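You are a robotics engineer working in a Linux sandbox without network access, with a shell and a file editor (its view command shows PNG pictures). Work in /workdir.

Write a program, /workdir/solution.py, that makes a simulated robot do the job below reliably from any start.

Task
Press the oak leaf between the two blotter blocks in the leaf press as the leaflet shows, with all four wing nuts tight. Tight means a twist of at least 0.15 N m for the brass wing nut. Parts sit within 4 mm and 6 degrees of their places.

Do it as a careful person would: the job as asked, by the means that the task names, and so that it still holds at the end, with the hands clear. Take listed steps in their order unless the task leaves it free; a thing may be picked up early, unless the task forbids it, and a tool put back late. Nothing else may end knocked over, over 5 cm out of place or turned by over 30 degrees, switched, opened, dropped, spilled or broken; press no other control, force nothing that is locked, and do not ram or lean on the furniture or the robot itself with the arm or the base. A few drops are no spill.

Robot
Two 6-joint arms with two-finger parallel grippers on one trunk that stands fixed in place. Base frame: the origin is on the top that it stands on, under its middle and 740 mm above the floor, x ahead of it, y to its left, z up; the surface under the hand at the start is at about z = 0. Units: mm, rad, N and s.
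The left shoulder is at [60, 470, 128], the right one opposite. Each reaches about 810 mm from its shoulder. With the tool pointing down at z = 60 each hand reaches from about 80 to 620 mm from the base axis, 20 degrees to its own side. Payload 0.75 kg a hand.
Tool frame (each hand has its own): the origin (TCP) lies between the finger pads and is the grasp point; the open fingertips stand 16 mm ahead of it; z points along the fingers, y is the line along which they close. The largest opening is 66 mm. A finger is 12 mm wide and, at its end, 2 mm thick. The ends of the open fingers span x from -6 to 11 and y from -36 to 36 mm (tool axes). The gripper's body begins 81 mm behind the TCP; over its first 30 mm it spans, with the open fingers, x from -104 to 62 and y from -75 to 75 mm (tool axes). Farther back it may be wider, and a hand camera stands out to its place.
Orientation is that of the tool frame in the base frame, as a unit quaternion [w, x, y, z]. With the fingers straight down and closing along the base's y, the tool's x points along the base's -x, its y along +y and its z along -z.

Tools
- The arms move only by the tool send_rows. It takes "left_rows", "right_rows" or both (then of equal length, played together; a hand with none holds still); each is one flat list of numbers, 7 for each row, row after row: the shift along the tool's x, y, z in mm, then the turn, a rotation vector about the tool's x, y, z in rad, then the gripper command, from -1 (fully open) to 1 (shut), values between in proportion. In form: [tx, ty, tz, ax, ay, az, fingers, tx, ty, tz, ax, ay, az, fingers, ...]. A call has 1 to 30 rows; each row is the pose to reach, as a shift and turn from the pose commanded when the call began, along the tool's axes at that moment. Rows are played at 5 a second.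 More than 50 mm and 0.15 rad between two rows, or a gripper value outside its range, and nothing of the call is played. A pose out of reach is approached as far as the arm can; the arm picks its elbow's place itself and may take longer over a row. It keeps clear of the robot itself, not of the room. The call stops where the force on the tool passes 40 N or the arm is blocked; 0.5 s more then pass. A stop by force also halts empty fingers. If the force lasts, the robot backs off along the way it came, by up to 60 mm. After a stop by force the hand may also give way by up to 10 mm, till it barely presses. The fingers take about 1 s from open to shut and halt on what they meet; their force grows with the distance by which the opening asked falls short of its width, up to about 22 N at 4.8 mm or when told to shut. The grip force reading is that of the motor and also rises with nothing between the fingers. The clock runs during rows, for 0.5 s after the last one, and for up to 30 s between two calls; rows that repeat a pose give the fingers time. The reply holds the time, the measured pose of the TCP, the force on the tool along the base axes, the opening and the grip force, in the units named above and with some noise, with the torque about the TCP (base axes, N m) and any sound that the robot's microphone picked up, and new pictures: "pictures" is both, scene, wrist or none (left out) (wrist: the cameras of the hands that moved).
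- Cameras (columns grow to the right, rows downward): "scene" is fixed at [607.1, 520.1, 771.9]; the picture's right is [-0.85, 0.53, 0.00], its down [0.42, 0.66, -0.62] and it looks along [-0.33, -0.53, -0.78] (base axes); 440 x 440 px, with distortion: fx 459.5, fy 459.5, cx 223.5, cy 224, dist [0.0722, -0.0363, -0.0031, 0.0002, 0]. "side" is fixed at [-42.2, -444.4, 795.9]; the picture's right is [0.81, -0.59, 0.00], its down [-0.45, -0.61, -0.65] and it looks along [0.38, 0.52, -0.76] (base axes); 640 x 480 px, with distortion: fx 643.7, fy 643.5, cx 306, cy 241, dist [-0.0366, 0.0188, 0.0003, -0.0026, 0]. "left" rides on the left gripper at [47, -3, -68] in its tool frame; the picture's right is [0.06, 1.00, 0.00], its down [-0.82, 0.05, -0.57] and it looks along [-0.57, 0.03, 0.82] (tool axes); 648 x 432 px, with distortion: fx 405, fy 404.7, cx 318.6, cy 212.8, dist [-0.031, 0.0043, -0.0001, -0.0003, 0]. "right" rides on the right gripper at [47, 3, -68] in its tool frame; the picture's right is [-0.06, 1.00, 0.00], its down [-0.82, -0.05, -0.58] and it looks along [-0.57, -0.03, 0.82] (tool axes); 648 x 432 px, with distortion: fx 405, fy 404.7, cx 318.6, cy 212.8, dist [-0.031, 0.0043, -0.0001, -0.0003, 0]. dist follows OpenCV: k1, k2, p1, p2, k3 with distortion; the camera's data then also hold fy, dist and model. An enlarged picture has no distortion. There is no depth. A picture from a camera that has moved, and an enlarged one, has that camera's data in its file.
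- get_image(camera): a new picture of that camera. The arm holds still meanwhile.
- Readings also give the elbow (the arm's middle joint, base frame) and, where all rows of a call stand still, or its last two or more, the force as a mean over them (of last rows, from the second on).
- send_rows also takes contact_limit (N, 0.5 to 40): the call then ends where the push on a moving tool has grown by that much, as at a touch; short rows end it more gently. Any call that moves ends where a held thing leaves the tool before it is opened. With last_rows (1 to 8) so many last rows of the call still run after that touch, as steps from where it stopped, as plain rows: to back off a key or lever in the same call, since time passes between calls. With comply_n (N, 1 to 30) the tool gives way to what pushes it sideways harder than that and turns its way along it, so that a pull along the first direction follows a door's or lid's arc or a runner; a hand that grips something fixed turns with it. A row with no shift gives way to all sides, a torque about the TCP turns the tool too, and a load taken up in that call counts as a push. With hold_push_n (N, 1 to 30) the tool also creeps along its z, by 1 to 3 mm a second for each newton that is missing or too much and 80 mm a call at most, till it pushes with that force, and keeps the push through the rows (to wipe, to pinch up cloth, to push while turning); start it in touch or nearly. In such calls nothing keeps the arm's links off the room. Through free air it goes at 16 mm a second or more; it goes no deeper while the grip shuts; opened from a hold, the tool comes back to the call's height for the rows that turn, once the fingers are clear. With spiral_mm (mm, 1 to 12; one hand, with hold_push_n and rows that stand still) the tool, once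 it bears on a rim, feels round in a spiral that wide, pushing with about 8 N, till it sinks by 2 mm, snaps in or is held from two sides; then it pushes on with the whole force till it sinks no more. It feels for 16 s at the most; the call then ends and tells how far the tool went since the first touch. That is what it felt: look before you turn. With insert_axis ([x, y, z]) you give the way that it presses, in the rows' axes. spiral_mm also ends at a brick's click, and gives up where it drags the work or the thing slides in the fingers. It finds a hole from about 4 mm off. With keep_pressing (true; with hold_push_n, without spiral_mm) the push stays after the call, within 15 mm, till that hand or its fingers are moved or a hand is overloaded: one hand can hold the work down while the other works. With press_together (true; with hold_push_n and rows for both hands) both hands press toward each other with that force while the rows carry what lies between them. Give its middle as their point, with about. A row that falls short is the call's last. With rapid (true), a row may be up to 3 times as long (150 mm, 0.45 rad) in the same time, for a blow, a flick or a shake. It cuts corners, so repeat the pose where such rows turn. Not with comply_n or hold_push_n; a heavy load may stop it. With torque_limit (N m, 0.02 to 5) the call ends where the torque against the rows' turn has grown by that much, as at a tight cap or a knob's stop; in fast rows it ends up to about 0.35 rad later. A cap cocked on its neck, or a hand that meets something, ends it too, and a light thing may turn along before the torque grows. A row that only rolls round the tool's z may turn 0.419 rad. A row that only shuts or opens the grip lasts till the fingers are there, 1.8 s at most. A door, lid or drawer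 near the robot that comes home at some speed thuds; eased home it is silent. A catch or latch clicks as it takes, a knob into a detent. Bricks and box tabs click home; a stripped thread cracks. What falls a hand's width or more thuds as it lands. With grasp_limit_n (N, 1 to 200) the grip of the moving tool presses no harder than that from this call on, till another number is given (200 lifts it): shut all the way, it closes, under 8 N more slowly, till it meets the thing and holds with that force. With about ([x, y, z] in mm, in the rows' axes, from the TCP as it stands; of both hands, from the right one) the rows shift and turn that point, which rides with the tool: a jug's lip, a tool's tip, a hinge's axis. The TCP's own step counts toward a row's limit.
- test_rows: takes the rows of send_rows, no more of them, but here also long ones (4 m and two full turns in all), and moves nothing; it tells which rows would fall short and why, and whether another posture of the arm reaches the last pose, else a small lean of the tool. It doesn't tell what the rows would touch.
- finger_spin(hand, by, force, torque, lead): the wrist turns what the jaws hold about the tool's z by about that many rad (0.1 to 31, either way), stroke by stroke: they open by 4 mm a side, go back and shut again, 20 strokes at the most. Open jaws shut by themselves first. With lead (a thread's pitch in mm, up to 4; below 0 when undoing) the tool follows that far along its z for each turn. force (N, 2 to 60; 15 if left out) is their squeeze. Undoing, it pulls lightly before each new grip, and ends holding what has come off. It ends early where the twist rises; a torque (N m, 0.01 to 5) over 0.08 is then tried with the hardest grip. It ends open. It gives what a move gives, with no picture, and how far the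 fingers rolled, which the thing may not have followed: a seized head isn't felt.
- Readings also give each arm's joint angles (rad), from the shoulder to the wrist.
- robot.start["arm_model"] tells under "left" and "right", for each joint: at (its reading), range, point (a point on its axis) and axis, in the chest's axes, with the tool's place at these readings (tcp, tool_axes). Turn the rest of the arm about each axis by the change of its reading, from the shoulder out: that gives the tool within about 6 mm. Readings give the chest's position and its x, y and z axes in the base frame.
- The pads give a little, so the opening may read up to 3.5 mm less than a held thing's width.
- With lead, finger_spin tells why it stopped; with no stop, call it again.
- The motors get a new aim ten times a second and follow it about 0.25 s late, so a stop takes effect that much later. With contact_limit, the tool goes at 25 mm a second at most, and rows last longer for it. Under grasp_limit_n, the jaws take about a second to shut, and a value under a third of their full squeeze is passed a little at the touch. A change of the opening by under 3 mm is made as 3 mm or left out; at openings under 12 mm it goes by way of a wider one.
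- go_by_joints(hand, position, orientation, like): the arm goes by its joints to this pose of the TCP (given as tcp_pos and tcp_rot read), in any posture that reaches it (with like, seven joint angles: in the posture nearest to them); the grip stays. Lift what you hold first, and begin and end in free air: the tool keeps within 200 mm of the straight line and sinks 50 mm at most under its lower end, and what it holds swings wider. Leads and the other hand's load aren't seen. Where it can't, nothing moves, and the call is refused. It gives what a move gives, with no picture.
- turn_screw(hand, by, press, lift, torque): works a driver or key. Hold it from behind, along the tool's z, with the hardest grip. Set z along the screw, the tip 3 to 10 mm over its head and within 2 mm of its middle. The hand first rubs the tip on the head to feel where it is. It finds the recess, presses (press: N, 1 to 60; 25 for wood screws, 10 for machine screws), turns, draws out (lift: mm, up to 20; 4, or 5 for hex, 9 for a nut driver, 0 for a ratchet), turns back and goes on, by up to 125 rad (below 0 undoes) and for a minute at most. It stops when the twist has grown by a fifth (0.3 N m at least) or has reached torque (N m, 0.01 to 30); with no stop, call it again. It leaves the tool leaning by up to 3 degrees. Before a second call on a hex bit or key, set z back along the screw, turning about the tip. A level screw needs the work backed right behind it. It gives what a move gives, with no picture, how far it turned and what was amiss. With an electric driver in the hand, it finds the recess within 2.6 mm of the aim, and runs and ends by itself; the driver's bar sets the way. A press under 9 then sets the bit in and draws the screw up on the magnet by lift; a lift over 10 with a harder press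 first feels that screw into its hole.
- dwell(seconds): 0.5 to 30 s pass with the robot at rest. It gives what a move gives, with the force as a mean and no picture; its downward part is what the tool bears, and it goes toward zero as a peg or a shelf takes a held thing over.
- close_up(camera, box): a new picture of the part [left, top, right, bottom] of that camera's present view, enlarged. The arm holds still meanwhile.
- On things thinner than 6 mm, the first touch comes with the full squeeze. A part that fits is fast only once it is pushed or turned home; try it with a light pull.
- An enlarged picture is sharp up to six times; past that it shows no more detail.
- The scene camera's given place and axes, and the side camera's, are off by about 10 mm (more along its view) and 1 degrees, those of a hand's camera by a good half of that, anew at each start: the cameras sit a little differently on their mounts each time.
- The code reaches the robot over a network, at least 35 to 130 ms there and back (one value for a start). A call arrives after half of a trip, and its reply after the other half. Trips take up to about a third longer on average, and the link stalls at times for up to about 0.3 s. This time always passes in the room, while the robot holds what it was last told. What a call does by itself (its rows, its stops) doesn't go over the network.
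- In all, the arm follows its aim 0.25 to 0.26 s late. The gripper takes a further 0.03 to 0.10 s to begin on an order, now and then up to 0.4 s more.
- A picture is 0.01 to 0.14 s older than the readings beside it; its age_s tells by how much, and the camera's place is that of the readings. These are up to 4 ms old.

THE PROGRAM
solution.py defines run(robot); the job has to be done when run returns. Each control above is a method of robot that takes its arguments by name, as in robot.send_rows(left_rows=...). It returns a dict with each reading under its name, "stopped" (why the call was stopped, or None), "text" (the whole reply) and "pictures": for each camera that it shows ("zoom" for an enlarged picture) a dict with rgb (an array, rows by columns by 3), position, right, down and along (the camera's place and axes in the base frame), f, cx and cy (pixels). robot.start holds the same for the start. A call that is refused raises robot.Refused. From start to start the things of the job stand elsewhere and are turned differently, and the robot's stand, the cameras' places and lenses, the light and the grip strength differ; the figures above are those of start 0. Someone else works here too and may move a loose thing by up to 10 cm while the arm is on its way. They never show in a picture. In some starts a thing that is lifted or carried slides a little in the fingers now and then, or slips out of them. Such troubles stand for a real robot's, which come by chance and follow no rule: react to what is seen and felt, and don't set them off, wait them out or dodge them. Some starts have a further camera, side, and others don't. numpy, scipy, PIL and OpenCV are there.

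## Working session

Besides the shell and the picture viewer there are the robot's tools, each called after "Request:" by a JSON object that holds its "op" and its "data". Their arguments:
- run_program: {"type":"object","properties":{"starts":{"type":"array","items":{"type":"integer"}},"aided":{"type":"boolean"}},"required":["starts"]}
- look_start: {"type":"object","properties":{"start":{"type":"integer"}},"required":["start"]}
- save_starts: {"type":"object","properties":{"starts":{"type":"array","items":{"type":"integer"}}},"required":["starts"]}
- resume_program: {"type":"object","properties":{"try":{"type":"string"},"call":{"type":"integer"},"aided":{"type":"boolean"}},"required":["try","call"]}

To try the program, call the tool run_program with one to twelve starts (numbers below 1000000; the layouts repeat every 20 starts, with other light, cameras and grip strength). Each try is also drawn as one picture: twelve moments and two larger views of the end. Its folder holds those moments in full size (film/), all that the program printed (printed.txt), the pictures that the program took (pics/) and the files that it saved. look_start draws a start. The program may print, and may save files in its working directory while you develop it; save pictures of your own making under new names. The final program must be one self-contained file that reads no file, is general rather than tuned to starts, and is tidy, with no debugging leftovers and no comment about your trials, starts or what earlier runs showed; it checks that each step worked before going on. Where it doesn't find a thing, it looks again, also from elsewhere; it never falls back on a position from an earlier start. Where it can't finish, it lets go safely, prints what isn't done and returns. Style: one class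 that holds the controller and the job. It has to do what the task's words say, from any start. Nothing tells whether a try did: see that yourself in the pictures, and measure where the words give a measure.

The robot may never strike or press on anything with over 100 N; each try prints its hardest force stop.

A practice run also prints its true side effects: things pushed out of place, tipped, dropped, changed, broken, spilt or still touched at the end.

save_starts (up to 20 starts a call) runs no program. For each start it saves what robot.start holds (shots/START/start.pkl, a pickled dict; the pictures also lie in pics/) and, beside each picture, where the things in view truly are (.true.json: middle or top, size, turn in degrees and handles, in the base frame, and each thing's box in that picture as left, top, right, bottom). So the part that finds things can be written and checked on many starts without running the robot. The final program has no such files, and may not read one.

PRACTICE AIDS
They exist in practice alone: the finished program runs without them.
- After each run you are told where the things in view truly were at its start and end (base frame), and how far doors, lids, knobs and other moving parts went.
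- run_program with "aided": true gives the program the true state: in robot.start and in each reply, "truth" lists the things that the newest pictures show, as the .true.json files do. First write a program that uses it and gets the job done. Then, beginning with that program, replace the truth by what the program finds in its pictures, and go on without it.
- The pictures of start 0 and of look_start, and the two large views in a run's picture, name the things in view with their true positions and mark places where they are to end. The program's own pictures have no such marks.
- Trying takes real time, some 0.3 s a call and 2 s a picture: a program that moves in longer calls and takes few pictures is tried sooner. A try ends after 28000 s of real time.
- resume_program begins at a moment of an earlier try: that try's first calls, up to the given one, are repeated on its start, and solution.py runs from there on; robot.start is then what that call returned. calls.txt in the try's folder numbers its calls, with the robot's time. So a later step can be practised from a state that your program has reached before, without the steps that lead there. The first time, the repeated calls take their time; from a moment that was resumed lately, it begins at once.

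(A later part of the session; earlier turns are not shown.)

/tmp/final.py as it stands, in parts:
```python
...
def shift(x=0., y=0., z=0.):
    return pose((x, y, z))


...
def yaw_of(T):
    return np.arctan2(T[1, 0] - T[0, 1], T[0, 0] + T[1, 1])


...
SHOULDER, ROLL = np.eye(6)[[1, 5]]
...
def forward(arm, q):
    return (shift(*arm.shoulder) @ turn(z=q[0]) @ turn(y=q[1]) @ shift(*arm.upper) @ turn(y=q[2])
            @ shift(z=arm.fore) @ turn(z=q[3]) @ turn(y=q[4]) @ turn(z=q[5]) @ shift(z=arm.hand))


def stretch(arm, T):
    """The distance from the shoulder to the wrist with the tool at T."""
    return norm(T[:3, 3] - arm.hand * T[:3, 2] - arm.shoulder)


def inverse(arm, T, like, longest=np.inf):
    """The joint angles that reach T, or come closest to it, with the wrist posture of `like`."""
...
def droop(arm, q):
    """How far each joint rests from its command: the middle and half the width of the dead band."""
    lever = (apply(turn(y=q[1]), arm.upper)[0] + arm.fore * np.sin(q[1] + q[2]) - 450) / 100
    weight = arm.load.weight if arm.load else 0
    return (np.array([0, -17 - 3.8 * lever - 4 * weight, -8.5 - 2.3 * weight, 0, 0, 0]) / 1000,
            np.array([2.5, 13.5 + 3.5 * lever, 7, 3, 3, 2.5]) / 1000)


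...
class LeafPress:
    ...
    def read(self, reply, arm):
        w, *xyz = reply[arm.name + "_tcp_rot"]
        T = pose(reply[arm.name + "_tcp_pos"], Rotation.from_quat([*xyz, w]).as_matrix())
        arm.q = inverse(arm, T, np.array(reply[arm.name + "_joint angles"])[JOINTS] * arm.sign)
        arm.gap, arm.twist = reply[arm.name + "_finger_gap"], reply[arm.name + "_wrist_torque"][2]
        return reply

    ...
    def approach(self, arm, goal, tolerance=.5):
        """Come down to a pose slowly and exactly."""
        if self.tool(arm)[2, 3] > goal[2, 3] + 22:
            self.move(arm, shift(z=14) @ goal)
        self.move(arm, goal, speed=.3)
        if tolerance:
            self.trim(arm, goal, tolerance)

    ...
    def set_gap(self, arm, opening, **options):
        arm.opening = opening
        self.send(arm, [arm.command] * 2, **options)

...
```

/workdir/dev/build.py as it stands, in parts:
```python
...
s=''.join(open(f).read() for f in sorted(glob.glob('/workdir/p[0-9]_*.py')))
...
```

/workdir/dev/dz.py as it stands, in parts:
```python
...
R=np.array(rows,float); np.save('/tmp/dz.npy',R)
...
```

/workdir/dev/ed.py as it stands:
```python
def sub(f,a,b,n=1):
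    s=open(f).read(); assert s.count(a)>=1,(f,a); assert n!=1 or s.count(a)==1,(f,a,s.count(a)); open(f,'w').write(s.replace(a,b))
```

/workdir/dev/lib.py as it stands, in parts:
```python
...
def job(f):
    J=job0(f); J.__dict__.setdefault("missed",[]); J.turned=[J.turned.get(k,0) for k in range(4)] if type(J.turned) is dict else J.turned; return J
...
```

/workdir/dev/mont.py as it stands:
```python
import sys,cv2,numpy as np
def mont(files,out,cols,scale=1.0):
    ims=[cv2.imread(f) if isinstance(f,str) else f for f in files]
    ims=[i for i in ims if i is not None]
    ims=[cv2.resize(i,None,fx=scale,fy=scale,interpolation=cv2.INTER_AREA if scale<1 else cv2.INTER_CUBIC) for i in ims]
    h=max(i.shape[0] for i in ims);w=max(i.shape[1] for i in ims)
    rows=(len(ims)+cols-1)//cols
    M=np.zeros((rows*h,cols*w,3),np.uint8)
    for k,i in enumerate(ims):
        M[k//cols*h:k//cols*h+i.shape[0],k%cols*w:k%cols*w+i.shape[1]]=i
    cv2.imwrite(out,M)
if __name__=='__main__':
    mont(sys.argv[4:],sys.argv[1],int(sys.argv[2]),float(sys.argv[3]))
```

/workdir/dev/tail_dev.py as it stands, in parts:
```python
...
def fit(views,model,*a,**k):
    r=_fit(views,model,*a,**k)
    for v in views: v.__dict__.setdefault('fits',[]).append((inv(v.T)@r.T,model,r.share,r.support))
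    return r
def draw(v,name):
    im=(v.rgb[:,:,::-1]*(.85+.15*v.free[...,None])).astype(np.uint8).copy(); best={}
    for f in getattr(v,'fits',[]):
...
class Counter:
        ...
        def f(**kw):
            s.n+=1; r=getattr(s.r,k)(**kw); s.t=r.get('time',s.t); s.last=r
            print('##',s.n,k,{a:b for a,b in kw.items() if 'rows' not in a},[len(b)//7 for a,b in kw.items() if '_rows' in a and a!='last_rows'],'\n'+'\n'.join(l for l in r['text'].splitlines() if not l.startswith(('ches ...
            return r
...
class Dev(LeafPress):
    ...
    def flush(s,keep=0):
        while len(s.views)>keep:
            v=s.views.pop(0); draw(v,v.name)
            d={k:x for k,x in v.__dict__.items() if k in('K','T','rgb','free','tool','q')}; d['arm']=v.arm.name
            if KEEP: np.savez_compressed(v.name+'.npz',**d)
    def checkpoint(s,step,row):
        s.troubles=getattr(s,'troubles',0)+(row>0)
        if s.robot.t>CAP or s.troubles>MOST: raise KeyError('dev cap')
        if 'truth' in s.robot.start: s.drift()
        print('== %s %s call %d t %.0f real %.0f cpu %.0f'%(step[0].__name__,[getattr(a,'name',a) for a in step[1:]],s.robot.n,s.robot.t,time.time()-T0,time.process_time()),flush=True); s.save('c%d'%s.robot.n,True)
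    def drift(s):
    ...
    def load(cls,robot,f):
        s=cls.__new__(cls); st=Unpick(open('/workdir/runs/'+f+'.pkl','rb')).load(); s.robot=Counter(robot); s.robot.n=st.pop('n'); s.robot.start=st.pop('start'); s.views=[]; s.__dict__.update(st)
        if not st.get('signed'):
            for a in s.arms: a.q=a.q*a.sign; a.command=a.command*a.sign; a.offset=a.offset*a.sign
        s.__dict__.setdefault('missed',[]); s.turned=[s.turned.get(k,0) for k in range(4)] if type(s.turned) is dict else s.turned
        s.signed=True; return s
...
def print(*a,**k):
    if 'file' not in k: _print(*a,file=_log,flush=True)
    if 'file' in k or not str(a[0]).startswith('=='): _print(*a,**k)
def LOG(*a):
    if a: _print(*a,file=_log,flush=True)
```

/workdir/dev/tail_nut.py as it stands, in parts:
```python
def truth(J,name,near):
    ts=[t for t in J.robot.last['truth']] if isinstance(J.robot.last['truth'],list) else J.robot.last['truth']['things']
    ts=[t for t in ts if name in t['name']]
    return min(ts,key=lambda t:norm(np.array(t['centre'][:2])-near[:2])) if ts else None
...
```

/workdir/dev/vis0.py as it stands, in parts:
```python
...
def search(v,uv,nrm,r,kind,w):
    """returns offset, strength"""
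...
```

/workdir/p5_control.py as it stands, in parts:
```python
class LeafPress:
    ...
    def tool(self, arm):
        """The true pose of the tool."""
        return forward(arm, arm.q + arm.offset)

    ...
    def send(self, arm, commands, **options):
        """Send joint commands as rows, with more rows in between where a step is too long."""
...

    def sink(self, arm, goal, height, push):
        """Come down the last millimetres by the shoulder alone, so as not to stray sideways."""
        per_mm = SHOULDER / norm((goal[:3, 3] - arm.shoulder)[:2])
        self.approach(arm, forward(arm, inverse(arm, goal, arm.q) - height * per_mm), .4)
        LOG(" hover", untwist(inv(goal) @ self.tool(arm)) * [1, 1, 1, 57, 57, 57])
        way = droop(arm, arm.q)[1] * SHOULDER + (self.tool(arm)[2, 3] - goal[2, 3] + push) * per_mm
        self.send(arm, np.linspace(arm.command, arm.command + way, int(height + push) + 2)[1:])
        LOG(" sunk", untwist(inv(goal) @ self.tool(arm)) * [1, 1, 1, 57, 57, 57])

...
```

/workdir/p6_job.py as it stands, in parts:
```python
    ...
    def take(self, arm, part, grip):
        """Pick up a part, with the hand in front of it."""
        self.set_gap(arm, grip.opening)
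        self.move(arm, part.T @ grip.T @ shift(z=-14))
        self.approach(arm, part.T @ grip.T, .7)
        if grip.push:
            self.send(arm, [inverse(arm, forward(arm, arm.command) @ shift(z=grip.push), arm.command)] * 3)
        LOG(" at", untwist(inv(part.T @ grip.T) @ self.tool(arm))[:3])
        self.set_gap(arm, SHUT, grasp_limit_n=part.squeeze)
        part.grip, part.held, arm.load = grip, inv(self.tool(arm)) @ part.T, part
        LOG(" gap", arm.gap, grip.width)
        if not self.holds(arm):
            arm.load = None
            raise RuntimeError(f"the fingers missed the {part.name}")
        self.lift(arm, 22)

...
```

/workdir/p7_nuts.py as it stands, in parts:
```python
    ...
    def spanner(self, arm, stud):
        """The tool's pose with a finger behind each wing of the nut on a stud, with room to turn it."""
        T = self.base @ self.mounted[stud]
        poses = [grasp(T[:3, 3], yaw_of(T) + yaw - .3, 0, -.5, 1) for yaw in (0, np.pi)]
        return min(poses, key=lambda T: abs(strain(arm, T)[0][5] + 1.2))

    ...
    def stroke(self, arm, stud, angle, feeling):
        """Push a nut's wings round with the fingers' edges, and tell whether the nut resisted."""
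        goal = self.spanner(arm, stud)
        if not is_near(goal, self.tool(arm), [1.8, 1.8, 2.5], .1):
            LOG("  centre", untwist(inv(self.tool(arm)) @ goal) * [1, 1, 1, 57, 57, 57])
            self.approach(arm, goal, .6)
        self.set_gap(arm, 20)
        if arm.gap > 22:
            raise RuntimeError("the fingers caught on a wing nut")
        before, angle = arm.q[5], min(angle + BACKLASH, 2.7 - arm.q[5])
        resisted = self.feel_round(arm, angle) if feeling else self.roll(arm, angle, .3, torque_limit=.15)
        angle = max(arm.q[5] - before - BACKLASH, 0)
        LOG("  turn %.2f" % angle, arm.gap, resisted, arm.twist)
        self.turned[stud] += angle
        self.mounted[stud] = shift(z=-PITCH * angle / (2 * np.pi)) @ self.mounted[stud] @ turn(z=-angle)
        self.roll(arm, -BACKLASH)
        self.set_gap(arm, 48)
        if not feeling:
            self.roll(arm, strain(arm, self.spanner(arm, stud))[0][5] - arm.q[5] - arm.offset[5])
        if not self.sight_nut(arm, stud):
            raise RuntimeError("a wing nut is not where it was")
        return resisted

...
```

```bash
cd /workdir && mkdir -p bak/067 && cp p*.py bak/067/ && cat dev/ed.py && cat dev/build.py && ls dev/tail_* && python3 - <<'E'
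import sys; sys.path.insert(0,'dev')
from ed import sub
sub('p5_control.py','''    def sink(self, arm, goal, height, push):
        """Come down the last millimetres by the shoulder alone, so as not to stray sideways."""
''','''    def dip(self, arm, depth, share=1.):
        """Go this much lower by the shoulder alone, allowing for this share of its friction."""
        middle, band = droop(arm, arm.q)
        slack, side = (arm.command - arm.q - middle)[1], np.sign(depth)
        lever = norm((self.tool(arm)[:3, 3] - arm.shoulder)[:2])
        way = SHOULDER * (side * max(share * band[1] - side * slack, 0) + depth / lever)
        self.send(arm, np.linspace(arm.command, arm.command + way, int(abs(depth)) + 3)[1:])

    def settle(self, arm, goal, tolerance):
        """Bring the tool to the height of a pose, or into touch with what is in the way."""
        for _ in range(3):
            excess = (self.tool(arm) - goal)[2, 3]
            LOG("  excess %.1f" % excess)
            if abs(excess) < tolerance:
                break
            self.dip(arm, np.clip(excess, -5, 5), .75)

    def sink(self, arm, goal, height, push):
        """Come down the last millimetres without straying sideways, and press on."""
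''')
sub('p5_control.py','''        way = droop(arm, arm.q)[1] * SHOULDER + (self.tool(arm)[2, 3] - goal[2, 3] + push) * per_mm
        self.send(arm, np.linspace(arm.command, arm.command + way, int(height + push) + 2)[1:])
''','''        self.dip(arm, (self.tool(arm) - goal)[2, 3] + push)
''')
sub('p6_job.py','''        if grip.push:
            self.send(arm, [inverse(arm, forward(arm, arm.command) @ shift(z=grip.push), arm.command)] * 3)
''','''        self.settle(arm, part.T @ grip.T, 1.8)
        if grip.push:
            self.dip(arm, grip.push)
''')
E
cat > dev/tail_tmp.py <<'E'
def run(robot):
    J=Dev.load(robot,'066_start112/c125')
    J.next_step=lambda f=J.next_step: None if len(J.stack)>=3 else f()
    try: J.run()
    finally: J.flush()
E
python3 dev/build.py dev/tail_dev.py dev/tail_tmp.py; grep -n "push" p6_job.py p3_models.py
```

```text
def sub(f,a,b,n=1):
    s=open(f).read(); assert s.count(a)>=1,(f,a); assert n!=1 or s.count(a)==1,(f,a,s.count(a)); open(f,'w').write(s.replace(a,b))
import sys,glob
s=''.join(open(f).read() for f in sorted(glob.glob('/workdir/p[0-9]_*.py')))
for t in sys.argv[1:]: s+='\n\n'+open(t).read()
open('/workdir/solution.py','w').write(s); compile(s,'solution.py','exec'); print(len(s.splitlines()),'lines')
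dev/tail_a.py
dev/tail_ctl.py
dev/tail_dev.py
dev/tail_drop.py
dev/tail_nut.py
dev/tail_run.py
1925 lines
p6_job.py:22:        if grip.push:
p6_job.py:23:            self.dip(arm, grip.push)
p6_job.py:214:            push = 5 * (part.model is leaf_model and depth < part.depth)
p6_job.py:217:                    yield (make_grip(grasp((x, 0, z), yaw, lean, depth, 4), width, push),
p6_job.py:376:            self.play(arm, [[0, 0, 0, 0, 0, 0, SHUT]] * 3, hold_push_n=3, spiral_mm=6,
p3_models.py:157:def make_grip(T, width, push=0, side=0, rough=False):
p3_models.py:161:                           push=push, side=side, rough=rough)
```

```bash
cd /workdir && sed -i 's/push = 5 \* (part.model is leaf_model/push = 2 * (part.model is leaf_model/' p6_job.py && python3 dev/build.py dev/tail_dev.py dev/tail_tmp.py; ls runs | tail -1
```

```text
1925 lines
066_start140
```

Request:
{"op": "resume_program", "data": {"try": "066_start112", "call": 125}}

```text
start 112: the program crashed; ended at 248 s after 0 calls; force stops 0; side effects: none; picture: runs/067_start112/film.png
truly, at the start (base frame, mm): leaf press base middle [323.0, -81.0, 40.0], turned 179.0 degrees; blotter block middle [259.0, 175.0, 26.0], turned -90.0 degrees; blotter block middle [439.0, 177.0, 26.0], turned -90.0 degrees; orange oak leaf middle [349.0, 181.0, 22.0], turned -90.0 degrees; press top plate middle [283.0, -299.0, 43.0], turned -90.0 degrees; brass wing nut middle [388.0, -258.0, 20.0], turned -90.0 degrees; brass wing nut middle [458.0, -258.0, 20.0], turned -90.0 degrees; brass wing nut middle [374.0, -317.0, 16.0], turned -37.0 degrees; brass wing nut middle [459.0, -338.0, 20.0], turned -90.0 degrees; press parts board middle [356.0, -59.0, 11.0], turned -90.0 degrees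; leaf press leaflet middle [619.0, -40.0, 133.0], turned -92.0 degrees
truly, at the end (base frame, mm): leaf press base middle [323.0, -81.0, 40.0], turned 179.0 degrees; blotter block middle [322.0, -81.0, 34.0], turned 178.0 degrees; blotter block middle [439.0, 177.0, 26.0], turned -90.0 degrees; orange oak leaf middle [327.0, -78.0, 39.0], turned 179.0 degrees; press top plate middle [283.0, -299.0, 43.0], turned -90.0 degrees; brass wing nut middle [388.0, -258.0, 20.0], turned -90.0 degrees; brass wing nut middle [458.0, -258.0, 20.0], turned -90.0 degrees; brass wing nut middle [374.0, -317.0, 16.0], turned -37.0 degrees; brass wing nut middle [459.0, -338.0, 20.0], turned -90.0 degrees; press parts board middle [356.0, -59.0, 11.0], turned -90.0 degrees; striped runner middle [391.0, 429.0, 15.0], its own corners [[391.0, 405.0, 1.0], [244.0, 478.0, 25.0], [261.0, 347.0, 1.0], [548.0, 397.0, 1.0]], 25% lying open; leaf press leaflet middle [619.0, -40.0, 133.0], turned -92.0 degrees
Traceback (most recent call last):
  File "solution.py", line 1924, in run
    try: J.run()
         ~~~~~^^
  File "solution.py", line 1830, in run
    self.checkpoint(step, in_a_row)
    ~~~~~~~~~~~~~~~^^^^^^^^^^^^^^^^
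  File "solution.py", line 1890, in checkpoint
    print('== %s %s call %d t %.0f real %.0f cpu %.0f'%(step[0].__name__,[getattr(a,'name',a) for a in step[1:]],s.robot.n,s.robot.t,time.time()-T0,time.process_time()),flush=True); s.save('c%d'%s.robot.n,True)
                                                                                                                                                                                      ~~~~~~^^^^^^^^^^^^^^^^^^^^^^
  File "solution.py", line 1902, in save
    p=Pick(open(name+'.pkl','wb')); p.dump(st); del p; quiet or print('saved',name,'call',s.robot.n,'t',s.robot.t)
                                    ~~~~~~^^^^
AttributeError: Can't get local object 'run.<locals>.<lambda>'
```

```bash
cd /workdir && cat > dev/tail_tmp.py <<'E'
class Stop(Dev):
    def next_step(s): return None if len(s.stack)>=3 else super().next_step()
def run(robot):
    J=Stop.load(robot,'066_start112/c125')
    try: J.run()
    finally: J.flush()
E
python3 dev/build.py dev/tail_dev.py dev/tail_tmp.py
```

```text
1926 lines
```

Request:
{"op": "resume_program", "data": {"try": "066_start112", "call": 125}}

```text
start 112: the program ran to its end; ended at 472 s after 104 calls; force stops 0; side effects: none; picture: runs/068_start112/film.png
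truly, at the start (base frame, mm): leaf press base middle [323.0, -81.0, 40.0], turned 179.0 degrees; blotter block middle [259.0, 175.0, 26.0], turned -90.0 degrees; blotter block middle [439.0, 177.0, 26.0], turned -90.0 degrees; orange oak leaf middle [349.0, 181.0, 22.0], turned -90.0 degrees; press top plate middle [283.0, -299.0, 43.0], turned -90.0 degrees; brass wing nut middle [388.0, -258.0, 20.0], turned -90.0 degrees; brass wing nut middle [458.0, -258.0, 20.0], turned -90.0 degrees; brass wing nut middle [374.0, -317.0, 16.0], turned -37.0 degrees; brass wing nut middle [459.0, -338.0, 20.0], turned -90.0 degrees; press parts board middle [356.0, -59.0, 11.0], turned -90.0 degrees; leaf press leaflet middle [619.0, -40.0, 133.0], turned -92.0 degrees
truly, at the end (base frame, mm): leaf press base middle [324.0, -81.0, 40.0], turned 179.0 degrees; blotter block middle [324.0, -83.0, 34.0], turned 178.0 degrees; blotter block middle [324.0, -81.0, 44.0], turned -1.0 degrees; orange oak leaf middle [327.0, -82.0, 39.0], turned 179.0 degrees; press top plate middle [283.0, -299.0, 43.0], turned -90.0 degrees; brass wing nut middle [388.0, -258.0, 20.0], turned -90.0 degrees; brass wing nut middle [458.0, -258.0, 20.0], turned -90.0 degrees; brass wing nut middle [374.0, -317.0, 16.0], turned -37.0 degrees; brass wing nut middle [459.0, -338.0, 20.0], turned -90.0 degrees; striped runner middle [391.0, 429.0, 15.0], its own corners [[391.0, 405.0, 1.0], [244.0, 478.0, 25.0], [261.0, 347.0, 1.0], [548.0, 397.0, 1.0]], 25% lying open; press parts board middle [356.0, -59.0, 11.0], turned -90.0 degrees
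Not done: the top plate is not in the press; 4 wing nuts are not tight
```

```bash
cd /workdir && cat runs/$(ls runs | tail -1)/log.txt | cut -c1-160
```

```text
== add_part ['leaf'] call 125 t 0 real 0 cpu 1
  slanted ['0.83 268']
leaf [318.68 -75.41  41.09 179.55   0.  ]
 rescue ['13.3 0 -2', '13.8 0 -2', '15.4 0 -4', '15.8 0 -9', '20.9 0 24', '21.3 0 24']
 refit 0.93 131 [-1.16 -0.43 -1.04 -0.11 -0.22 -0.02]
  excess 7.9
  excess 5.0
  excess 4.8
 at [ 3.31  1.2  -3.09]
 gap 42.8 43
 held leaf 0.81 [-1.37  3.42  0.7   0.48  0.37 -0.72] 42.8
== add_part ['leaf'] call 157 t 326 real 82 cpu 22
  slanted ['0.89 286']
leaf [343.68 177.98  24.64 -88.65   0.  ]
 find press 0.96 199 [320.46 -77.73  30.79  -0.61   0.  ]
 press 0.95 198 [-0.06 -0.03  0.03  0.03]
 check 1.0 [ 0.35 -1.6   0.55 -0.46]
== add_part ['leaf'] call 167 t 363 real 125 cpu 44
  level ['0.93 149 0.006']
leaf [343.67 177.79  22.41 -88.73   0.  ]
 refit 0.75 81 [-1.75  0.32  1.99  0.28 -0.57  0.07]
  excess -1.3
 at [-1.29 -0.11  0.7 ]
 gap 51.5 52
 held leaf 0.66 [-0.36 -0.05  0.4   0.2  -0.44 -0.1 ] 51.5
 aside 1.0 28 [ 3.44  1.05 -0.07]
 held leaf 0.67 [-0.11  0.07 -0.19 -0.37 -0.57  0.02] 51.5
 press 1.0 26 [-0.    0.07 -1.94 -0.02]
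 put [ 0.06  0.49  0.55  0.3  -0.06 -0.15]
 press 0.97 99 [ 0.66  0.01  0.41 -0.05]
 check 0.97 [ 1.59  0.8  -0.5  -0.07]
== add_part ['upper blotter'] call 191 t 401 real 178 cpu 48
  level ['1.00 94 0.006']
upper blotter [432.94 180.88  32.44  91.11   0.  ]
 refit 1.0 63 [-0.46 -0.89 -0.05 -0.17 -0.2   0.37]
  excess -1.0
 at [-0.91  0.45  0.57]
 gap 55.4 56
 held upper blotter 0.75 [-0.   -0.66  0.3  -0.12  0.2   0.18] 55.4
 aside 1.0 23 [-0.    0.15  0.12]
 held upper blotter 1.0 [ 0.   -0.05  0.06 -0.01  0.06 -0.04] 55.4
 press 1.0 26 [-0.   -0.28 -0.08  0.05]
 put [-0.08 -0.33 -1.01 -0.22  0.75  0.05]
 press 1.0 72 [ 0.    0.01 -0.08 -0.08]
 check 1.0 [-0.6   0.05  0.98  0.06]
Not done: the top plate is not in the press; 4 wing nuts are not tight
```

```bash
cd /workdir && python3 - <<'E'
import sys; sys.path.insert(0,'dev')
from ed import sub
sub('p7_nuts.py','''[1.8, 1.8, 2.5], .1):''','''[1.8, 1.8, 6], .1):''')
sub('p7_nuts.py','''            self.approach(arm, goal, .6)
        self.set_gap(arm, 20)
''','''            self.approach(arm, goal, .6)
        self.settle(arm, goal, 2)
        self.set_gap(arm, 20)
''')
sub('p7_nuts.py','yaw_of(T) + yaw - .3, 0, -.5, 1)','yaw_of(T) + yaw - .3, 0, -1.2, 1)')
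E
cat > dev/tail_tmp.py <<'E'
def run(robot):
    r=robot.get_image(camera='scene'); t=r['truth']; t=t if isinstance(t,list) else t['things']
    for x in t: print(x)
    b=[x for x in t if 'plate' in x['name']][0]['box']
    r=robot.close_up(camera='scene',box=[int(v) for v in b]); t=r['truth']; t=t if isinstance(t,list) else t['things']
    for x in t: print(x)
    print({k:v for k,v in r['pictures']['zoom'].items() if k!='rgb'}, r['pictures']['zoom']['rgb'].shape)
E
python3 dev/build.py dev/tail_dev.py dev/tail_tmp.py
```

```text
1928 lines
```

Request:
{"op": "resume_program", "data": {"try": "066_start140", "call": 186, "aided": true}}

```text
start 140: the program crashed; ended at 326 s after 1 calls; force stops 0; side effects: none; picture: runs/069_start140/film.png
truly, at the start (base frame, mm): leaf press base middle [333.0, 8.0, 40.0], turned 13.0 degrees; blotter block middle [268.0, 281.0, 26.0], turned -91.0 degrees; blotter block middle [448.0, 279.0, 26.0], turned -91.0 degrees; orange oak leaf middle [358.0, 285.0, 22.0], turned -91.0 degrees; press top plate middle [283.0, -194.0, 43.0], turned -91.0 degrees; brass wing nut middle [388.0, -155.0, 20.0], turned -91.0 degrees; brass wing nut middle [458.0, -156.0, 20.0], turned -91.0 degrees; brass wing nut middle [387.0, -235.0, 20.0], turned -91.0 degrees; brass wing nut middle [457.0, -236.0, 20.0], turned -91.0 degrees; press parts board middle [360.0, 45.0, 11.0], turned -91.0 degrees; leaf press leaflet middle [618.0, 46.0, 133.0], turned -90.0 degrees
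truly, at the end (base frame, mm): leaf press base middle [304.0, -17.0, 40.0], turned 6.0 degrees; blotter block middle [303.0, -18.0, 33.0], turned 5.0 degrees; blotter block middle [303.0, -17.0, 44.0], turned 6.0 degrees; orange oak leaf middle [308.0, -17.0, 39.0], turned -175.0 degrees; press top plate middle [305.0, -17.0, 72.0], turned -174.0 degrees; brass wing nut middle [388.0, -155.0, 20.0], turned -91.0 degrees; brass wing nut middle [458.0, -156.0, 20.0], turned -91.0 degrees; brass wing nut middle [387.0, -235.0, 20.0], turned -91.0 degrees; brass wing nut middle [457.0, -236.0, 20.0], turned -91.0 degrees; press parts board middle [360.0, 45.0, 11.0], turned -91.0 degrees; striped runner middle [391.0, 530.0, 15.0], its own corners [[391.0, 505.0, 1.0], [244.0, 578.0, 25.0], [261.0, 447.0, 1.0], [548.0, 498.0, 1.0]], 25% lying open; leaf press leaflet middle [618.0, 46.0, 133.0], turned -90.0 degrees
{'name': 'leaf press base', 'centre': [304.0, -17.0, 40.0], 'size': [210.0, 110.0, 62.0], 'yaw': 6.0, 'tilt': 0, 'foot_top_z': [9.0, 72.0]}
{'name': 'blotter block', 'centre': [303.0, -18.0, 33.0], 'size': [148.0, 56.0, 9.0], 'yaw': 5.0, 'tilt': 0, 'foot_top_z': [29.0, 38.0]}
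{'name': 'blotter block', 'centre': [303.0, -17.0, 44.0], 'size': [148.0, 56.0, 9.0], 'yaw': 6.0, 'tilt': 0, 'foot_top_z': [40.0, 49.0]}
{'name': 'orange oak leaf', 'centre': [308.0, -17.0, 39.0], 'size': [135.0, 52.0, 2.0], 'yaw': -175.0, 'tilt': 0, 'foot_top_z': [38.0, 40.0]}
{'name': 'press top plate', 'centre': [305.0, -17.0, 72.0], 'size': [210.0, 110.0, 47.0], 'yaw': -174.0, 'tilt': 0, 'foot_top_z': [49.0, 96.0]}
{'name': 'brass wing nut', 'centre': [388.0, -155.0, 20.0], 'size': [36.0, 14.0, 21.0], 'yaw': -91.0, 'tilt': 0, 'foot_top_z': [9.0, 30.0]}
{'name': 'brass wing nut', 'centre': [458.0, -156.0, 20.0], 'size': [36.0, 14.0, 21.0], 'yaw': -91.0, 'tilt': 0, 'foot_top_z': [9.0, 30.0]}
{'name': 'brass wing nut', 'centre': [387.0, -235.0, 20.0], 'size': [36.0, 14.0, 21.0], 'yaw': -91.0, 'tilt': 0, 'foot_top_z': [9.0, 30.0]}
{'name': 'brass wing nut', 'centre': [457.0, -236.0, 20.0], 'size': [36.0, 14.0, 21.0], 'yaw': -91.0, 'tilt': 0, 'foot_top_z': [9.0, 30.0]}
{'name': 'press parts board', 'centre': [360.0, 45.0, 11.0], 'size': [720.0, 280.0, 21.0], 'yaw': -91.0, 'tilt': 0, 'foot_top_z': [0.0, 21.0]}
{'name': 'striped runner', 'centre': [391.0, 530.0, 15.0], 'corners': [[244.0, 579.0, 14.0], [261.0, 447.0, 1.0], [570.0, 495.0, 21.0], [522.0, 571.0, 13.0]], 'top_z': 49.0, 'own_corners': [[391.0, 505.0, 1.0], [244.0, 578.0, 25.0], [261.0, 447.0, 1.0], [548.0, 498.0, 1.0]], 'lies_open': 0.25}
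{'name': 'leaf press leaflet', 'centre': [618.0, 46.0, 133.0], 'size': [420.0, 193.0, 265.0], 'yaw': -90.0, 'tilt': 0, 'foot_top_z': [0.0, 265.0]}
Traceback (most recent call last):
  File "solution.py", line 1925, in run
    b=[x for x in t if 'plate' in x['name']][0]['box']
      ~~~~~~~~~~~~~~~~~~~~~~~~~~~~~~~~~~~~~~~~~^^^^^^^
KeyError: 'box'
```

```bash
cd /workdir && python3 - <<'E'
import sys; sys.path.insert(0,'dev')
from ed import sub
sub('dev/tail_dev.py','''            return r
        return f
''','''            if 'truth' in r:
                t=r['truth']; t=t if isinstance(t,list) else t['things']
                with open('truth.txt','a') as o: print(json.dumps([s.n,s.t,k,[(x['name'].split()[-1],*x['centre'],x.get('yaw'),x.get('tilt')) for x in t if x['name'].split()[-1] in('base','block','leaf','plate')]]),file=o)
            return r
        return f
''')
sub('dev/tail_dev.py','''        if 'truth' in s.robot.start: s.drift()
''','')
E
cat > dev/tail_tmp.py <<'E'
def run(robot):
    J=Dev.load(robot,'066_start140/c186')
    try: J.run()
    finally: J.flush()
E
python3 dev/build.py dev/tail_dev.py dev/tail_tmp.py
```

```text
1927 lines
```

Request:
{"op": "resume_program", "data": {"try": "066_start140", "call": 186, "aided": true}}

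```text
start 140: the program ran to its end; ended at 1745 s after 1158 calls; force stops 0; side effects: none; picture: runs/070_start140/film.png
truly, at the start (base frame, mm): leaf press base middle [333.0, 8.0, 40.0], turned 13.0 degrees; blotter block middle [268.0, 281.0, 26.0], turned -91.0 degrees; blotter block middle [448.0, 279.0, 26.0], turned -91.0 degrees; orange oak leaf middle [358.0, 285.0, 22.0], turned -91.0 degrees; press top plate middle [283.0, -194.0, 43.0], turned -91.0 degrees; brass wing nut middle [388.0, -155.0, 20.0], turned -91.0 degrees; brass wing nut middle [458.0, -156.0, 20.0], turned -91.0 degrees; brass wing nut middle [387.0, -235.0, 20.0], turned -91.0 degrees; brass wing nut middle [457.0, -236.0, 20.0], turned -91.0 degrees; press parts board middle [360.0, 45.0, 11.0], turned -91.0 degrees; leaf press leaflet middle [618.0, 46.0, 133.0], turned -90.0 degrees
truly, at the end (base frame, mm): leaf press base middle [302.0, -15.0, 40.0], turned 5.0 degrees; press top plate middle [302.0, -15.0, 72.0], turned -175.0 degrees; brass wing nut middle [387.0, 31.0, 73.0], turned 165.0 degrees; brass wing nut middle [394.0, -46.0, 73.0], turned 61.0 degrees; brass wing nut middle [216.0, -61.0, 73.0], turned 81.0 degrees; brass wing nut middle [210.0, 17.0, 73.0], turned 109.0 degrees; striped runner middle [391.0, 530.0, 15.0], its own corners [[391.0, 505.0, 1.0], [244.0, 578.0, 25.0], [261.0, 447.0, 1.0], [548.0, 498.0, 1.0]], 25% lying open; press parts board middle [360.0, 45.0, 11.0], turned -91.0 degrees
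The leaf is pressed.
```

```bash
cd /workdir && cat > dev/creep.py <<'E'
import sys,json,re,numpy as np
def series(run):
    out=[]
    for l in open('/workdir/runs/%s/truth.txt'%run):
        n,t,k,th=json.loads(l); b=[x for x in th if x[0]=='base']
        if not b: continue
        b=b[0]; a=np.radians(b[4]); R=np.array([[np.cos(a),np.sin(a)],[-np.sin(a),np.cos(a)]])
        if R[0,0]<0: R=-R
        row=np.full(8,np.nan)
        for x in th:
            p=np.array(x[1:3])
            if x[0]=='leaf': p=p+5.1*np.array([np.cos(np.radians(x[4])),np.sin(np.radians(x[4]))])
            d=R@(p-b[1:3])
            if np.hypot(*d)<15 and x[0]!='base' and 31<x[3]<75:
                i={'block':0 if x[3]<39 else 2,'leaf':1,'plate':3}[x[0]]; row[2*i:2*i+2]=d
        out.append([n,t,*b[1:3],b[4],*row])
    return np.array(out)
if __name__=='__main__':
  import warnings; warnings.simplefilter('ignore')
  for run in sys.argv[1:]:
    S=series(run); print(run,len(S))
    steps=re.findall(r'== (\w+) (\[.*?\]) call (\d+)',open('/workdir/runs/%s/log.txt'%run).read())
    for (name,arg,a),b in zip(steps,[int(s[2]) for s in steps[1:]]+[1e9]):
        m=(S[:,0]>int(a))&(S[:,0]<=b)
        if m.any(): print('%-10s%-5s%5s n%3d base %5.1f %5.1f %4.0f'%(name,arg[:5],a,np.isfinite(S[m,9]).sum(),*S[m][-1,2:5]),' | %4.1f %4.1f'*4%tuple(np.nanmean(S[m,5:],0)))
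E
python3 dev/creep.py 070_start140; python3 dev/dz.py 070_start140; grep -c excess runs/070_start140/log.txt; grep excess runs/070_start140/log.txt | awk '{printf $2" "}'
```

```text
070_start140 1158
find_nuts []     186 n  0 base 304.0 -17.0    6  |  nan  nan |  nan  nan |  nan  nan |  1.0 -0.1
add_nut   []     188 n  0 base 304.0 -17.0    5  |  nan  nan |  nan  nan |  nan  nan |  1.0 -0.1
run_down  [3]    225 n  0 base 304.0 -17.0    6  |  nan  nan |  nan  nan |  nan  nan |  1.0 -0.1
add_nut   []     331 n  0 base 304.0 -16.0    5  |  nan  nan |  nan  nan |  nan  nan |  1.0 -0.0
run_down  [1]    367 n  0 base 304.0 -16.0    5  |  nan  nan |  nan  nan |  nan  nan |  1.0 -0.1
add_nut   []     452 n  0 base 303.0 -15.0    5  |  nan  nan |  nan  nan |  nan  nan |  1.0 -0.0
run_down  [2]    488 n  0 base 303.0 -15.0    5  |  nan  nan |  nan  nan |  nan  nan |  1.0 -0.1
add_nut   []     582 n  0 base 303.0 -15.0    5  |  nan  nan |  nan  nan |  nan  nan |  1.0 -0.1
add_nut   []     603 n  0 base 303.0 -15.0    5  |  nan  nan |  nan  nan |  nan  nan |  1.0 -0.1
run_down  [0]    644 n  0 base 303.0 -15.0    5  |  nan  nan |  nan  nan |  nan  nan |  0.9 -0.7
tighten   []     740 n  0 base 304.0 -15.0    5  |  nan  nan |  nan  nan |  nan  nan |  0.7 -1.1
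tighten   []     784 n  0 base 303.0 -15.0    5  |  nan  nan |  nan  nan |  nan  nan |  0.4 -1.0
tighten   []     820 n  0 base 303.0 -15.0    5  |  nan  nan |  nan  nan |  nan  nan |  0.9 -1.1
tighten   []     857 n  0 base 303.0 -14.0    5  |  nan  nan |  nan  nan |  nan  nan |  0.9 -1.0
tighten   []     897 n  0 base 303.0 -14.0    5  |  nan  nan |  nan  nan |  nan  nan |  0.7 -1.1
tighten   []     944 n  0 base 303.0 -15.0    5  |  nan  nan |  nan  nan |  nan  nan | -0.1 -0.9
tighten   []     986 n  0 base 302.0 -16.0    5  |  nan  nan |  nan  nan |  nan  nan |  0.1 -0.7
tighten   []    1025 n  0 base 302.0 -16.0    5  |  nan  nan |  nan  nan |  nan  nan |  0.7 -0.5
tighten   []    1061 n  0 base 302.0 -16.0    5  |  nan  nan |  nan  nan |  nan  nan | -0.1 -0.6
tighten   []    1087 n  0 base 302.0 -15.0    5  |  nan  nan |  nan  nan |  nan  nan | -0.0 -0.2
tighten   []    1123 n  0 base 302.0 -15.0    5  |  nan  nan |  nan  nan |  nan  nan | -0.1 -1.0
tighten   []    1152 n  0 base 302.0 -15.0    5  |  nan  nan |  nan  nan |  nan  nan | -0.1 -1.0
tighten   []    1186 n  0 base 302.0 -15.0    5  |  nan  nan |  nan  nan |  nan  nan | -0.1 -1.0
tighten   []    1225 n  0 base 302.0 -15.0    5  |  nan  nan |  nan  nan |  nan  nan | -0.1 -1.0
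tighten   []    1257 n  0 base 302.0 -15.0    5  |  nan  nan |  nan  nan |  nan  nan | -0.1 -1.0
tighten   []    1278 n  0 base 302.0 -15.0    5  |  nan  nan |  nan  nan |  nan  nan | -0.1 -1.0
tighten   []    1306 n  0 base 302.0 -15.0    5  |  nan  nan |  nan  nan |  nan  nan | -0.1 -0.7
0 -2 -1 1 drift 1.5 max 1.5 stop 0.00 slip 0.00 unseen 0.00 centre 0.00 reach 573
0 -1 0 2 drift 2.1 max 2.3 stop 0.50 slip 0.00 unseen 0.00 centre 0.00 reach 558
0 0 1 5 drift 2.4 max 3.2 stop 0.00 slip 0.00 unseen 0.00 centre 0.20 reach 494
0 1 2 6 drift 3.0 max 5.2 stop 0.00 slip 0.00 unseen 0.00 centre 0.00 reach 544
0 2 3 2 drift 3.0 max 3.7 stop 0.00 slip 0.00 unseen 0.00 centre 0.50 reach 553
0 3 4 1 drift 0.9 max 0.9 stop 0.00 slip 0.00 unseen 0.00 centre 0.00 reach 572
1 -1 0 2 drift 2.1 max 2.3 stop 0.50 slip 0.00 unseen 0.00 centre 0.00 reach 558
1 0 1 5 drift 2.3 max 3.2 stop 0.00 slip 0.00 unseen 0.00 centre 0.20 reach 520
1 1 2 5 drift 2.5 max 3.0 stop 0.00 slip 0.00 unseen 0.00 centre 0.00 reach 515
1 2 3 1 drift 3.7 max 3.7 stop 0.00 slip 0.00 unseen 0.00 centre 0.00 reach 535
1 4 9 4 drift 2.7 max 5.2 stop 0.00 slip 0.00 unseen 0.00 centre 0.25 reach 569
89
-1.9 -1.6 2.7 -0.3 0.9 1.2 0.0 -2.2 -1.7 3.6 -1.7 -4.3 -4.0 0.9 3.8 -0.0 -2.6 -2.4 -2.1 -0.8 0.1 -0.5 1.5 2.7 0.9 -1.8 -3.0 -1.9 1.3 3.4 0.4 -1.1 -1.5 0.8 0.5 -0.7 1.0 2.5 -0.8 2.0 1.4 -0.9 -1.0 1.4 2.4 2.1 -0.5 -2.3 -2.0 -0.2 -1.8 -0.7 -0.7 -3.6 -1.4 -1.6 -0.1 2.3 0.7 -3.5 -1.3 1.6 3.2 -0.5 -0.8 0.2 0.1 0.7 -0.6 0.3 -4.1 0.7 -2.6 -0.2 0.2 -0.6 -1.8 -1.0 -0.3 -0.4 -1.6 -9.7 -3.8 2.0 -0.6 -0.5 0.5 -2.1 1.9 
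```

```bash
cd /workdir && sed -n '/== tighten/,$p' runs/070_start140/log.txt | grep -E "==|excess|centre" | awk '/==/{printf "\n%s %s: ",$2,$5;next}{printf "%s ",$0}' | tr -s ' ' | cut -c1-150; echo; cat > dev/zs.py <<'E'
import sys,re
run,a,b,arm=sys.argv[1],int(sys.argv[2]),int(sys.argv[3]),sys.argv[4]
o=[]
for t in open('/workdir/runs/%s/texts.txt'%run).read().split('## ')[1:]:
    n=int(t.split()[0])
    g=lambda k:(re.search(arm+'_'+k+': (.*)',t) or [0,''])[1]
    if a<=n<=b and g('tcp_pos'): o.append('%d:%s%s'%(n%100,g('tcp_pos').split()[-1][:-1],'g'*(float(g('finger_gap'))<23)))
print(' '.join(o))
E
```

```text
tighten 740: excess 0.7 
tighten 784: excess -0.6 
tighten 820: excess 0.3 
tighten 857: excess -4.1 excess 0.7 
tighten 897: excess -2.6 excess -0.2 
tighten 944: excess 0.2 
tighten 986: excess -0.6 
tighten 1025: excess -1.8 
tighten 1061: excess -1.0 
tighten 1087: excess -0.3 
tighten 1123: centre [-0.1 0.42 -5.84 0.05 -0.18 0.1 ] excess -0.4 
tighten 1152: excess -1.6 
tighten 1186: centre [ 0.48 0.09 -6.09 0.01 0.22 -0.29] excess -9.7 excess -3.8 excess 2.0 
tighten 1225: excess -0.6 
tighten 1257: excess -0.5 
tighten 1278: excess 0.5 
tighten 1306: excess -2.1 excess 1.9 
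```

```bash
cd /workdir && for a in "857 897" "897 944" "1123 1152" "1186 1225" "1306 1344"; do for arm in left right; do python3 dev/zs.py 070_start140 $a $arm | grep g ; done; done
```

```text
57:122.4 58:112.4 59:111.0 61:117.5 62:104.7 63:88.3 64:87.1 65:87.1 66:87.1 67:87.2 69:92.1 70:92.5g 71:92.7g 72:92.9g 73:93.1g 74:93.3g 75:93.6g 76:93.9g 77:94.1g 78:94.3g 79:94.4g 80:94.5g 81:94.8g 82:95.2g 83:96.6g 84:97.2g 85:97.3g 86:97.3g 87:97.4g 88:97.4g 89:97.4g 90:97.5g 91:97.5g 92:97.0g 93:95.7g 94:95.4g 95:95.8 97:126.1
97:199.2 98:199.2 99:109.3 0:109.0 2:109.7 3:88.2 4:87.6 5:87.7 6:87.8 7:87.9 8:86.8 9:86.7 10:86.4 11:86.6 12:86.9 13:87.0 15:89.3 16:90.0g 17:89.3g 18:90.0g 19:89.5g 20:89.9g 21:90.4g 22:91.2g 23:91.4g 24:91.7g 25:91.8g 26:92.0g 27:92.5g 28:94.2g 29:94.7g 30:95.6g 31:95.7g 32:95.7g 33:95.8g 34:96.1g 35:95.8g 36:94.5g 37:94.5g 38:94.6g 39:94.6g 40:94.8g 41:95.9g 42:96.0 44:124.8
23:121.2 24:111.1 25:110.8 27:111.8 28:86.7 29:85.6 30:85.7 32:90.9 33:91.1 34:91.2 35:91.3g 36:91.3g 37:91.4g 38:91.5g 39:91.7g 40:91.8g 41:91.5g 42:91.5g 43:91.6g 44:91.6g 45:91.6g 46:91.6g 47:91.6g 48:91.6g 49:92.0g 50:92.1 52:121.6
86:197.6 87:197.6 88:106.0 89:105.6 91:112.5 92:99.2 93:85.6 94:82.5 95:82.6 96:82.9 97:82.9 98:83.0 99:83.1 0:83.2 1:83.3 2:83.4 3:83.4 5:85.1 6:79.6 7:79.7 8:79.8 9:79.8 10:85.8 11:91.6 12:91.9g 13:91.0g 14:91.7g 15:91.9g 16:92.7g 17:93.2g 18:93.9g 19:94.1g 20:94.2g 21:94.3g 22:94.2g 23:94.6 25:121.7
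6:197.2 7:197.2 8:106.7 9:106.2 11:109.1 12:91.7 13:87.6 14:87.6 15:85.1 16:85.2 17:85.3 18:85.6 19:85.6 20:86.7 21:86.9 22:87.1 24:91.2 25:91.6g 26:92.1g 27:92.1g 28:92.3g 29:92.8g 30:93.5g 31:93.8g 32:93.9g 33:93.9g 34:94.1g 35:95.2 37:122.6 38:122.8 39:123.1 40:123.1 41:136.6 42:146.5 43:172.5 44:198.5
```

```bash
cd /workdir && cat > dev/qs.py <<'E'
exec(open('/workdir/dev/lib.py').read())
import re
run,c,a,b,name=sys.argv[1],sys.argv[2],int(sys.argv[3]),int(sys.argv[4]),sys.argv[5]
J=job(run+'/'+c); arm=getattr(J,name); q0=None
for t in open('runs/%s/texts.txt'%run).read().split('## ')[1:]:
    n=int(t.split()[0])
    if a<=n<=b and name+'_tcp_pos' in t:
        r={k:json.loads(v) for k,v in re.findall(r'^(%s_[\w ]+): ([-\[\d].*)$'%name,t,re.M)}
        J.read(r,arm); T=J.tool(arm)
        if q0 is None: q0=arm.q; print(arm.q,np.array(droop(arm,arm.q))*1000)
        print(n,T[:3,3].round(1),((arm.q-q0)*1000).round(0),r[name+'_force'],t.split('\n')[0][-12:],'%.0f'%stretch(arm,T),'REACH'*('reach' in t))
E
python3 dev/qs.py 070_start140 c1186 1192 1213 left;python3 dev/qs.py 070_start140 c1186 1192 1213 right | tail -22
```

```text
[-0.95  0.74  0.87  0.02  1.51 -0.47] [[  0.   -20.63  -8.5    0.     0.     0.  ]
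 [  2.5   16.84   7.     3.     3.     2.5 ]]
1192 [381.7  31.7 100.7] [0. 0. 0. 0. 0. 0.] [-0.5, -0.7, 4.2] rows {} [2]  572 
1193 [381.5  31.9  87.1] [  0.   2.  41.   0. -44.  -1.] [1.9, -1.8, 4.4] rows {} [3]  568 
1194 [382.1  32.1  84. ] [  0.   4.  48.   3. -53.   1.] [1.3, -1.5, -1.7] rows {} [1]  567 
1195 [382.   31.9  84.1] [ -0.   2.  52.   3. -57.   0.] [1.8, -3.9, 0.1] rows {} [2]  567 
1196 [383.1  30.2  84.3] [ -1.   2.  51.   3. -66.  -0.] [4.0, -6.3, 1.5] rows {} [1]  567 
1197 [383.1  30.1  84.3] [  0.  -0.  55.   0. -70.   1.] [4.2, -7.9, 1.1] rows {} [2]  567 
1198 [381.9  29.5  84.5] [ -0.   2.  51.  -5. -65.  -1.] [-4.6, 5.9, -3.7] rows {} [1]  567 
1199 [381.7  29.3  84.6] [ -0.   1.  52.  -7. -67.  -1.] [-5.0, 6.4, -2.3] rows {} [2]  567 
1200 [381.7  29.3  84.7] [ -0.   1.  52.  -7. -67.  -1.] [-3.3, 3.9, -2.6] rows {} [1]  567 
1201 [381.8  29.3  84.8] [  0.   1.  51.  -7. -66.  -1.] [-3.3, 4.0, -2.4] rows {} [2]  567 
1202 [382.9  29.7  84.9] [  1.   4.  46.  -2. -63.   1.] [5.5, -7.1, 0.9] rows {} [1]  568 
1203 [382.8  29.7  84.9] [  0.   3.  47.  -2. -63.   1.] [5.5, -6.7, 0.9] rows {} [2]  567 
1205 [381.8  30.9  86.6] [  1.   2.  43.  -3. -51.   2.] [-3.8, 5.3, -4.5] rows {} [2]  568 
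1206 [381.4  31.8  81.1] [  0.   1.  64.  -2. -69.   1.] [9.1, -13.4, 0.3] rows {} [1]  566 
1207 [381.4  31.9  81.2] [  1.   1.  64.  -2. -69.   1.] [8.4, -12.0, 0.6] rows {} [2]  566 
1208 [382.6  30.1  81.2] [ -0.   1.  63.  -1. -78.  -4.] [7.7, -10.6, 1.4] rows {} [1]  566 
1209 [382.6  30.1  81.2] [ -0.   1.  63.  -1. -78.  -4.] [6.8, -11.2, 1.9] rows {} [2]  566 
1210 [383.6  29.4  87.2] [  0.  -7.  58.   1. -76.  -3.] [10.0, -12.4, -1.3] rows {} [7]  566 
1211 [383.5  29.4  92.9] [  1. -19.  61.  -1. -77.  -2.] [13.4, -19.8, 0.8] rows {} [5]  566 
1212 [383.4  29.4  93.2] [  0. -18.  58.   0. -74.  -5.] [9.2, -13.6, -0.7] rows {} [2]  566 
1213 [383.1  29.1  92.3] [ -0. -20.  64.  -1. -81.  85.] [13.8, -18.9, 0.7] rows {} [1]  566 
 [ 2.5   6.44  7.    3.    3.    2.5 ]]
1192 [ 269.8 -339.4  200.7] [0. 0. 0. 0. 0. 0.] [4.7, 3.6, 1.6] rows {} [2]  368 
1193 [ 269.7 -339.5  200.6] [-0. -0.  1.  0. -0. -0.] [4.7, 4.2, 0.5] rows {} [3]  368 
1194 [ 269.7 -339.5  200.6] [-0. -0.  1.  0. -0. -0.] [4.2, 3.5, -0.1] rows {} [1]  368 
1195 [ 269.6 -339.4  200.6] [-0.  1. -0.  1.  1. -1.] [4.1, 3.1, 0.1] rows {} [2]  368 
1196 [ 269.6 -339.5  200.6] [-1.  0. -0.  1.  1. -1.] [3.9, 3.8, 0.4] rows {} [1]  368 
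1197 [ 269.5 -339.5  200.6] [-1.  0.  0.  1.  1. -1.] [3.5, 3.2, 0.7] rows {} [2]  368 
1198 [ 269.4 -339.6  200.5] [-1. -0.  1.  1.  1. -1.] [3.4, 3.7, 0.1] rows {} [1]  368 
1199 [ 269.4 -339.6  200.5] [-1. -0.  1.  1.  1.  1.] [2.7, 3.0, -0.3] rows {} [2]  368 
1200 [ 269.4 -339.7  200.5] [-1. -0.  1.  1.  1.  1.] [3.6, 2.8, 0.0] rows {} [1]  368 
1201 [ 269.3 -339.7  200.5] [-1. -1.  1.  1.  1.  1.] [3.1, 3.2, 1.0] rows {} [2]  368 
1202 [ 269.3 -339.7  200.5] [-1. -1.  1.  1.  1.  1.] [3.3, 3.3, -0.4] rows {} [1]  368 
1203 [ 269.2 -339.8  200.5] [-1. -1.  2.  1.  1.  1.] [3.8, 2.0, 0.6] rows {} [2]  368 
1205 [ 269.2 -339.9  200.6] [-1. -1.  2.  1.  2.  1.] [2.4, 0.9, -0.7] rows {} [2]  368 
1206 [ 269.2 -339.9  200.6] [-1. -1.  2.  1.  2.  1.] [3.0, 2.6, 0.0] rows {} [1]  368 
1207 [ 269.1 -339.9  200.6] [-1. -2.  2.  1.  2.  1.] [2.3, 2.0, 0.0] rows {} [2]  368 
1208 [ 269.1 -340.1  200.6] [-2. -2.  2.  1.  2.  0.] [3.2, 2.3, 0.6] rows {} [1]  368 
1209 [ 269.1 -340.1  200.6] [-2. -2.  2.  1.  2.  0.] [2.9, 1.5, -0.2] rows {} [2]  368 
1210 [ 269.  -340.2  200.6] [-2. -3.  2.  1.  2.  0.] [2.7, 2.5, -0.3] rows {} [7]  368 
1211 [ 269.  -340.2  200.6] [-2. -3.  2.  1.  2.  0.] [2.6, 1.9, -0.1] rows {} [5]  368 
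1212 [ 269.  -340.2  200.6] [-2. -3.  2.  1.  2.  0.] [1.8, 0.8, 1.1] rows {} [2]  368 
1213 [ 268.9 -340.3  200.7] [-2. -3.  3.  1.  2. -0.] [2.9, 1.7, -1.0] rows {} [1]  368 
```

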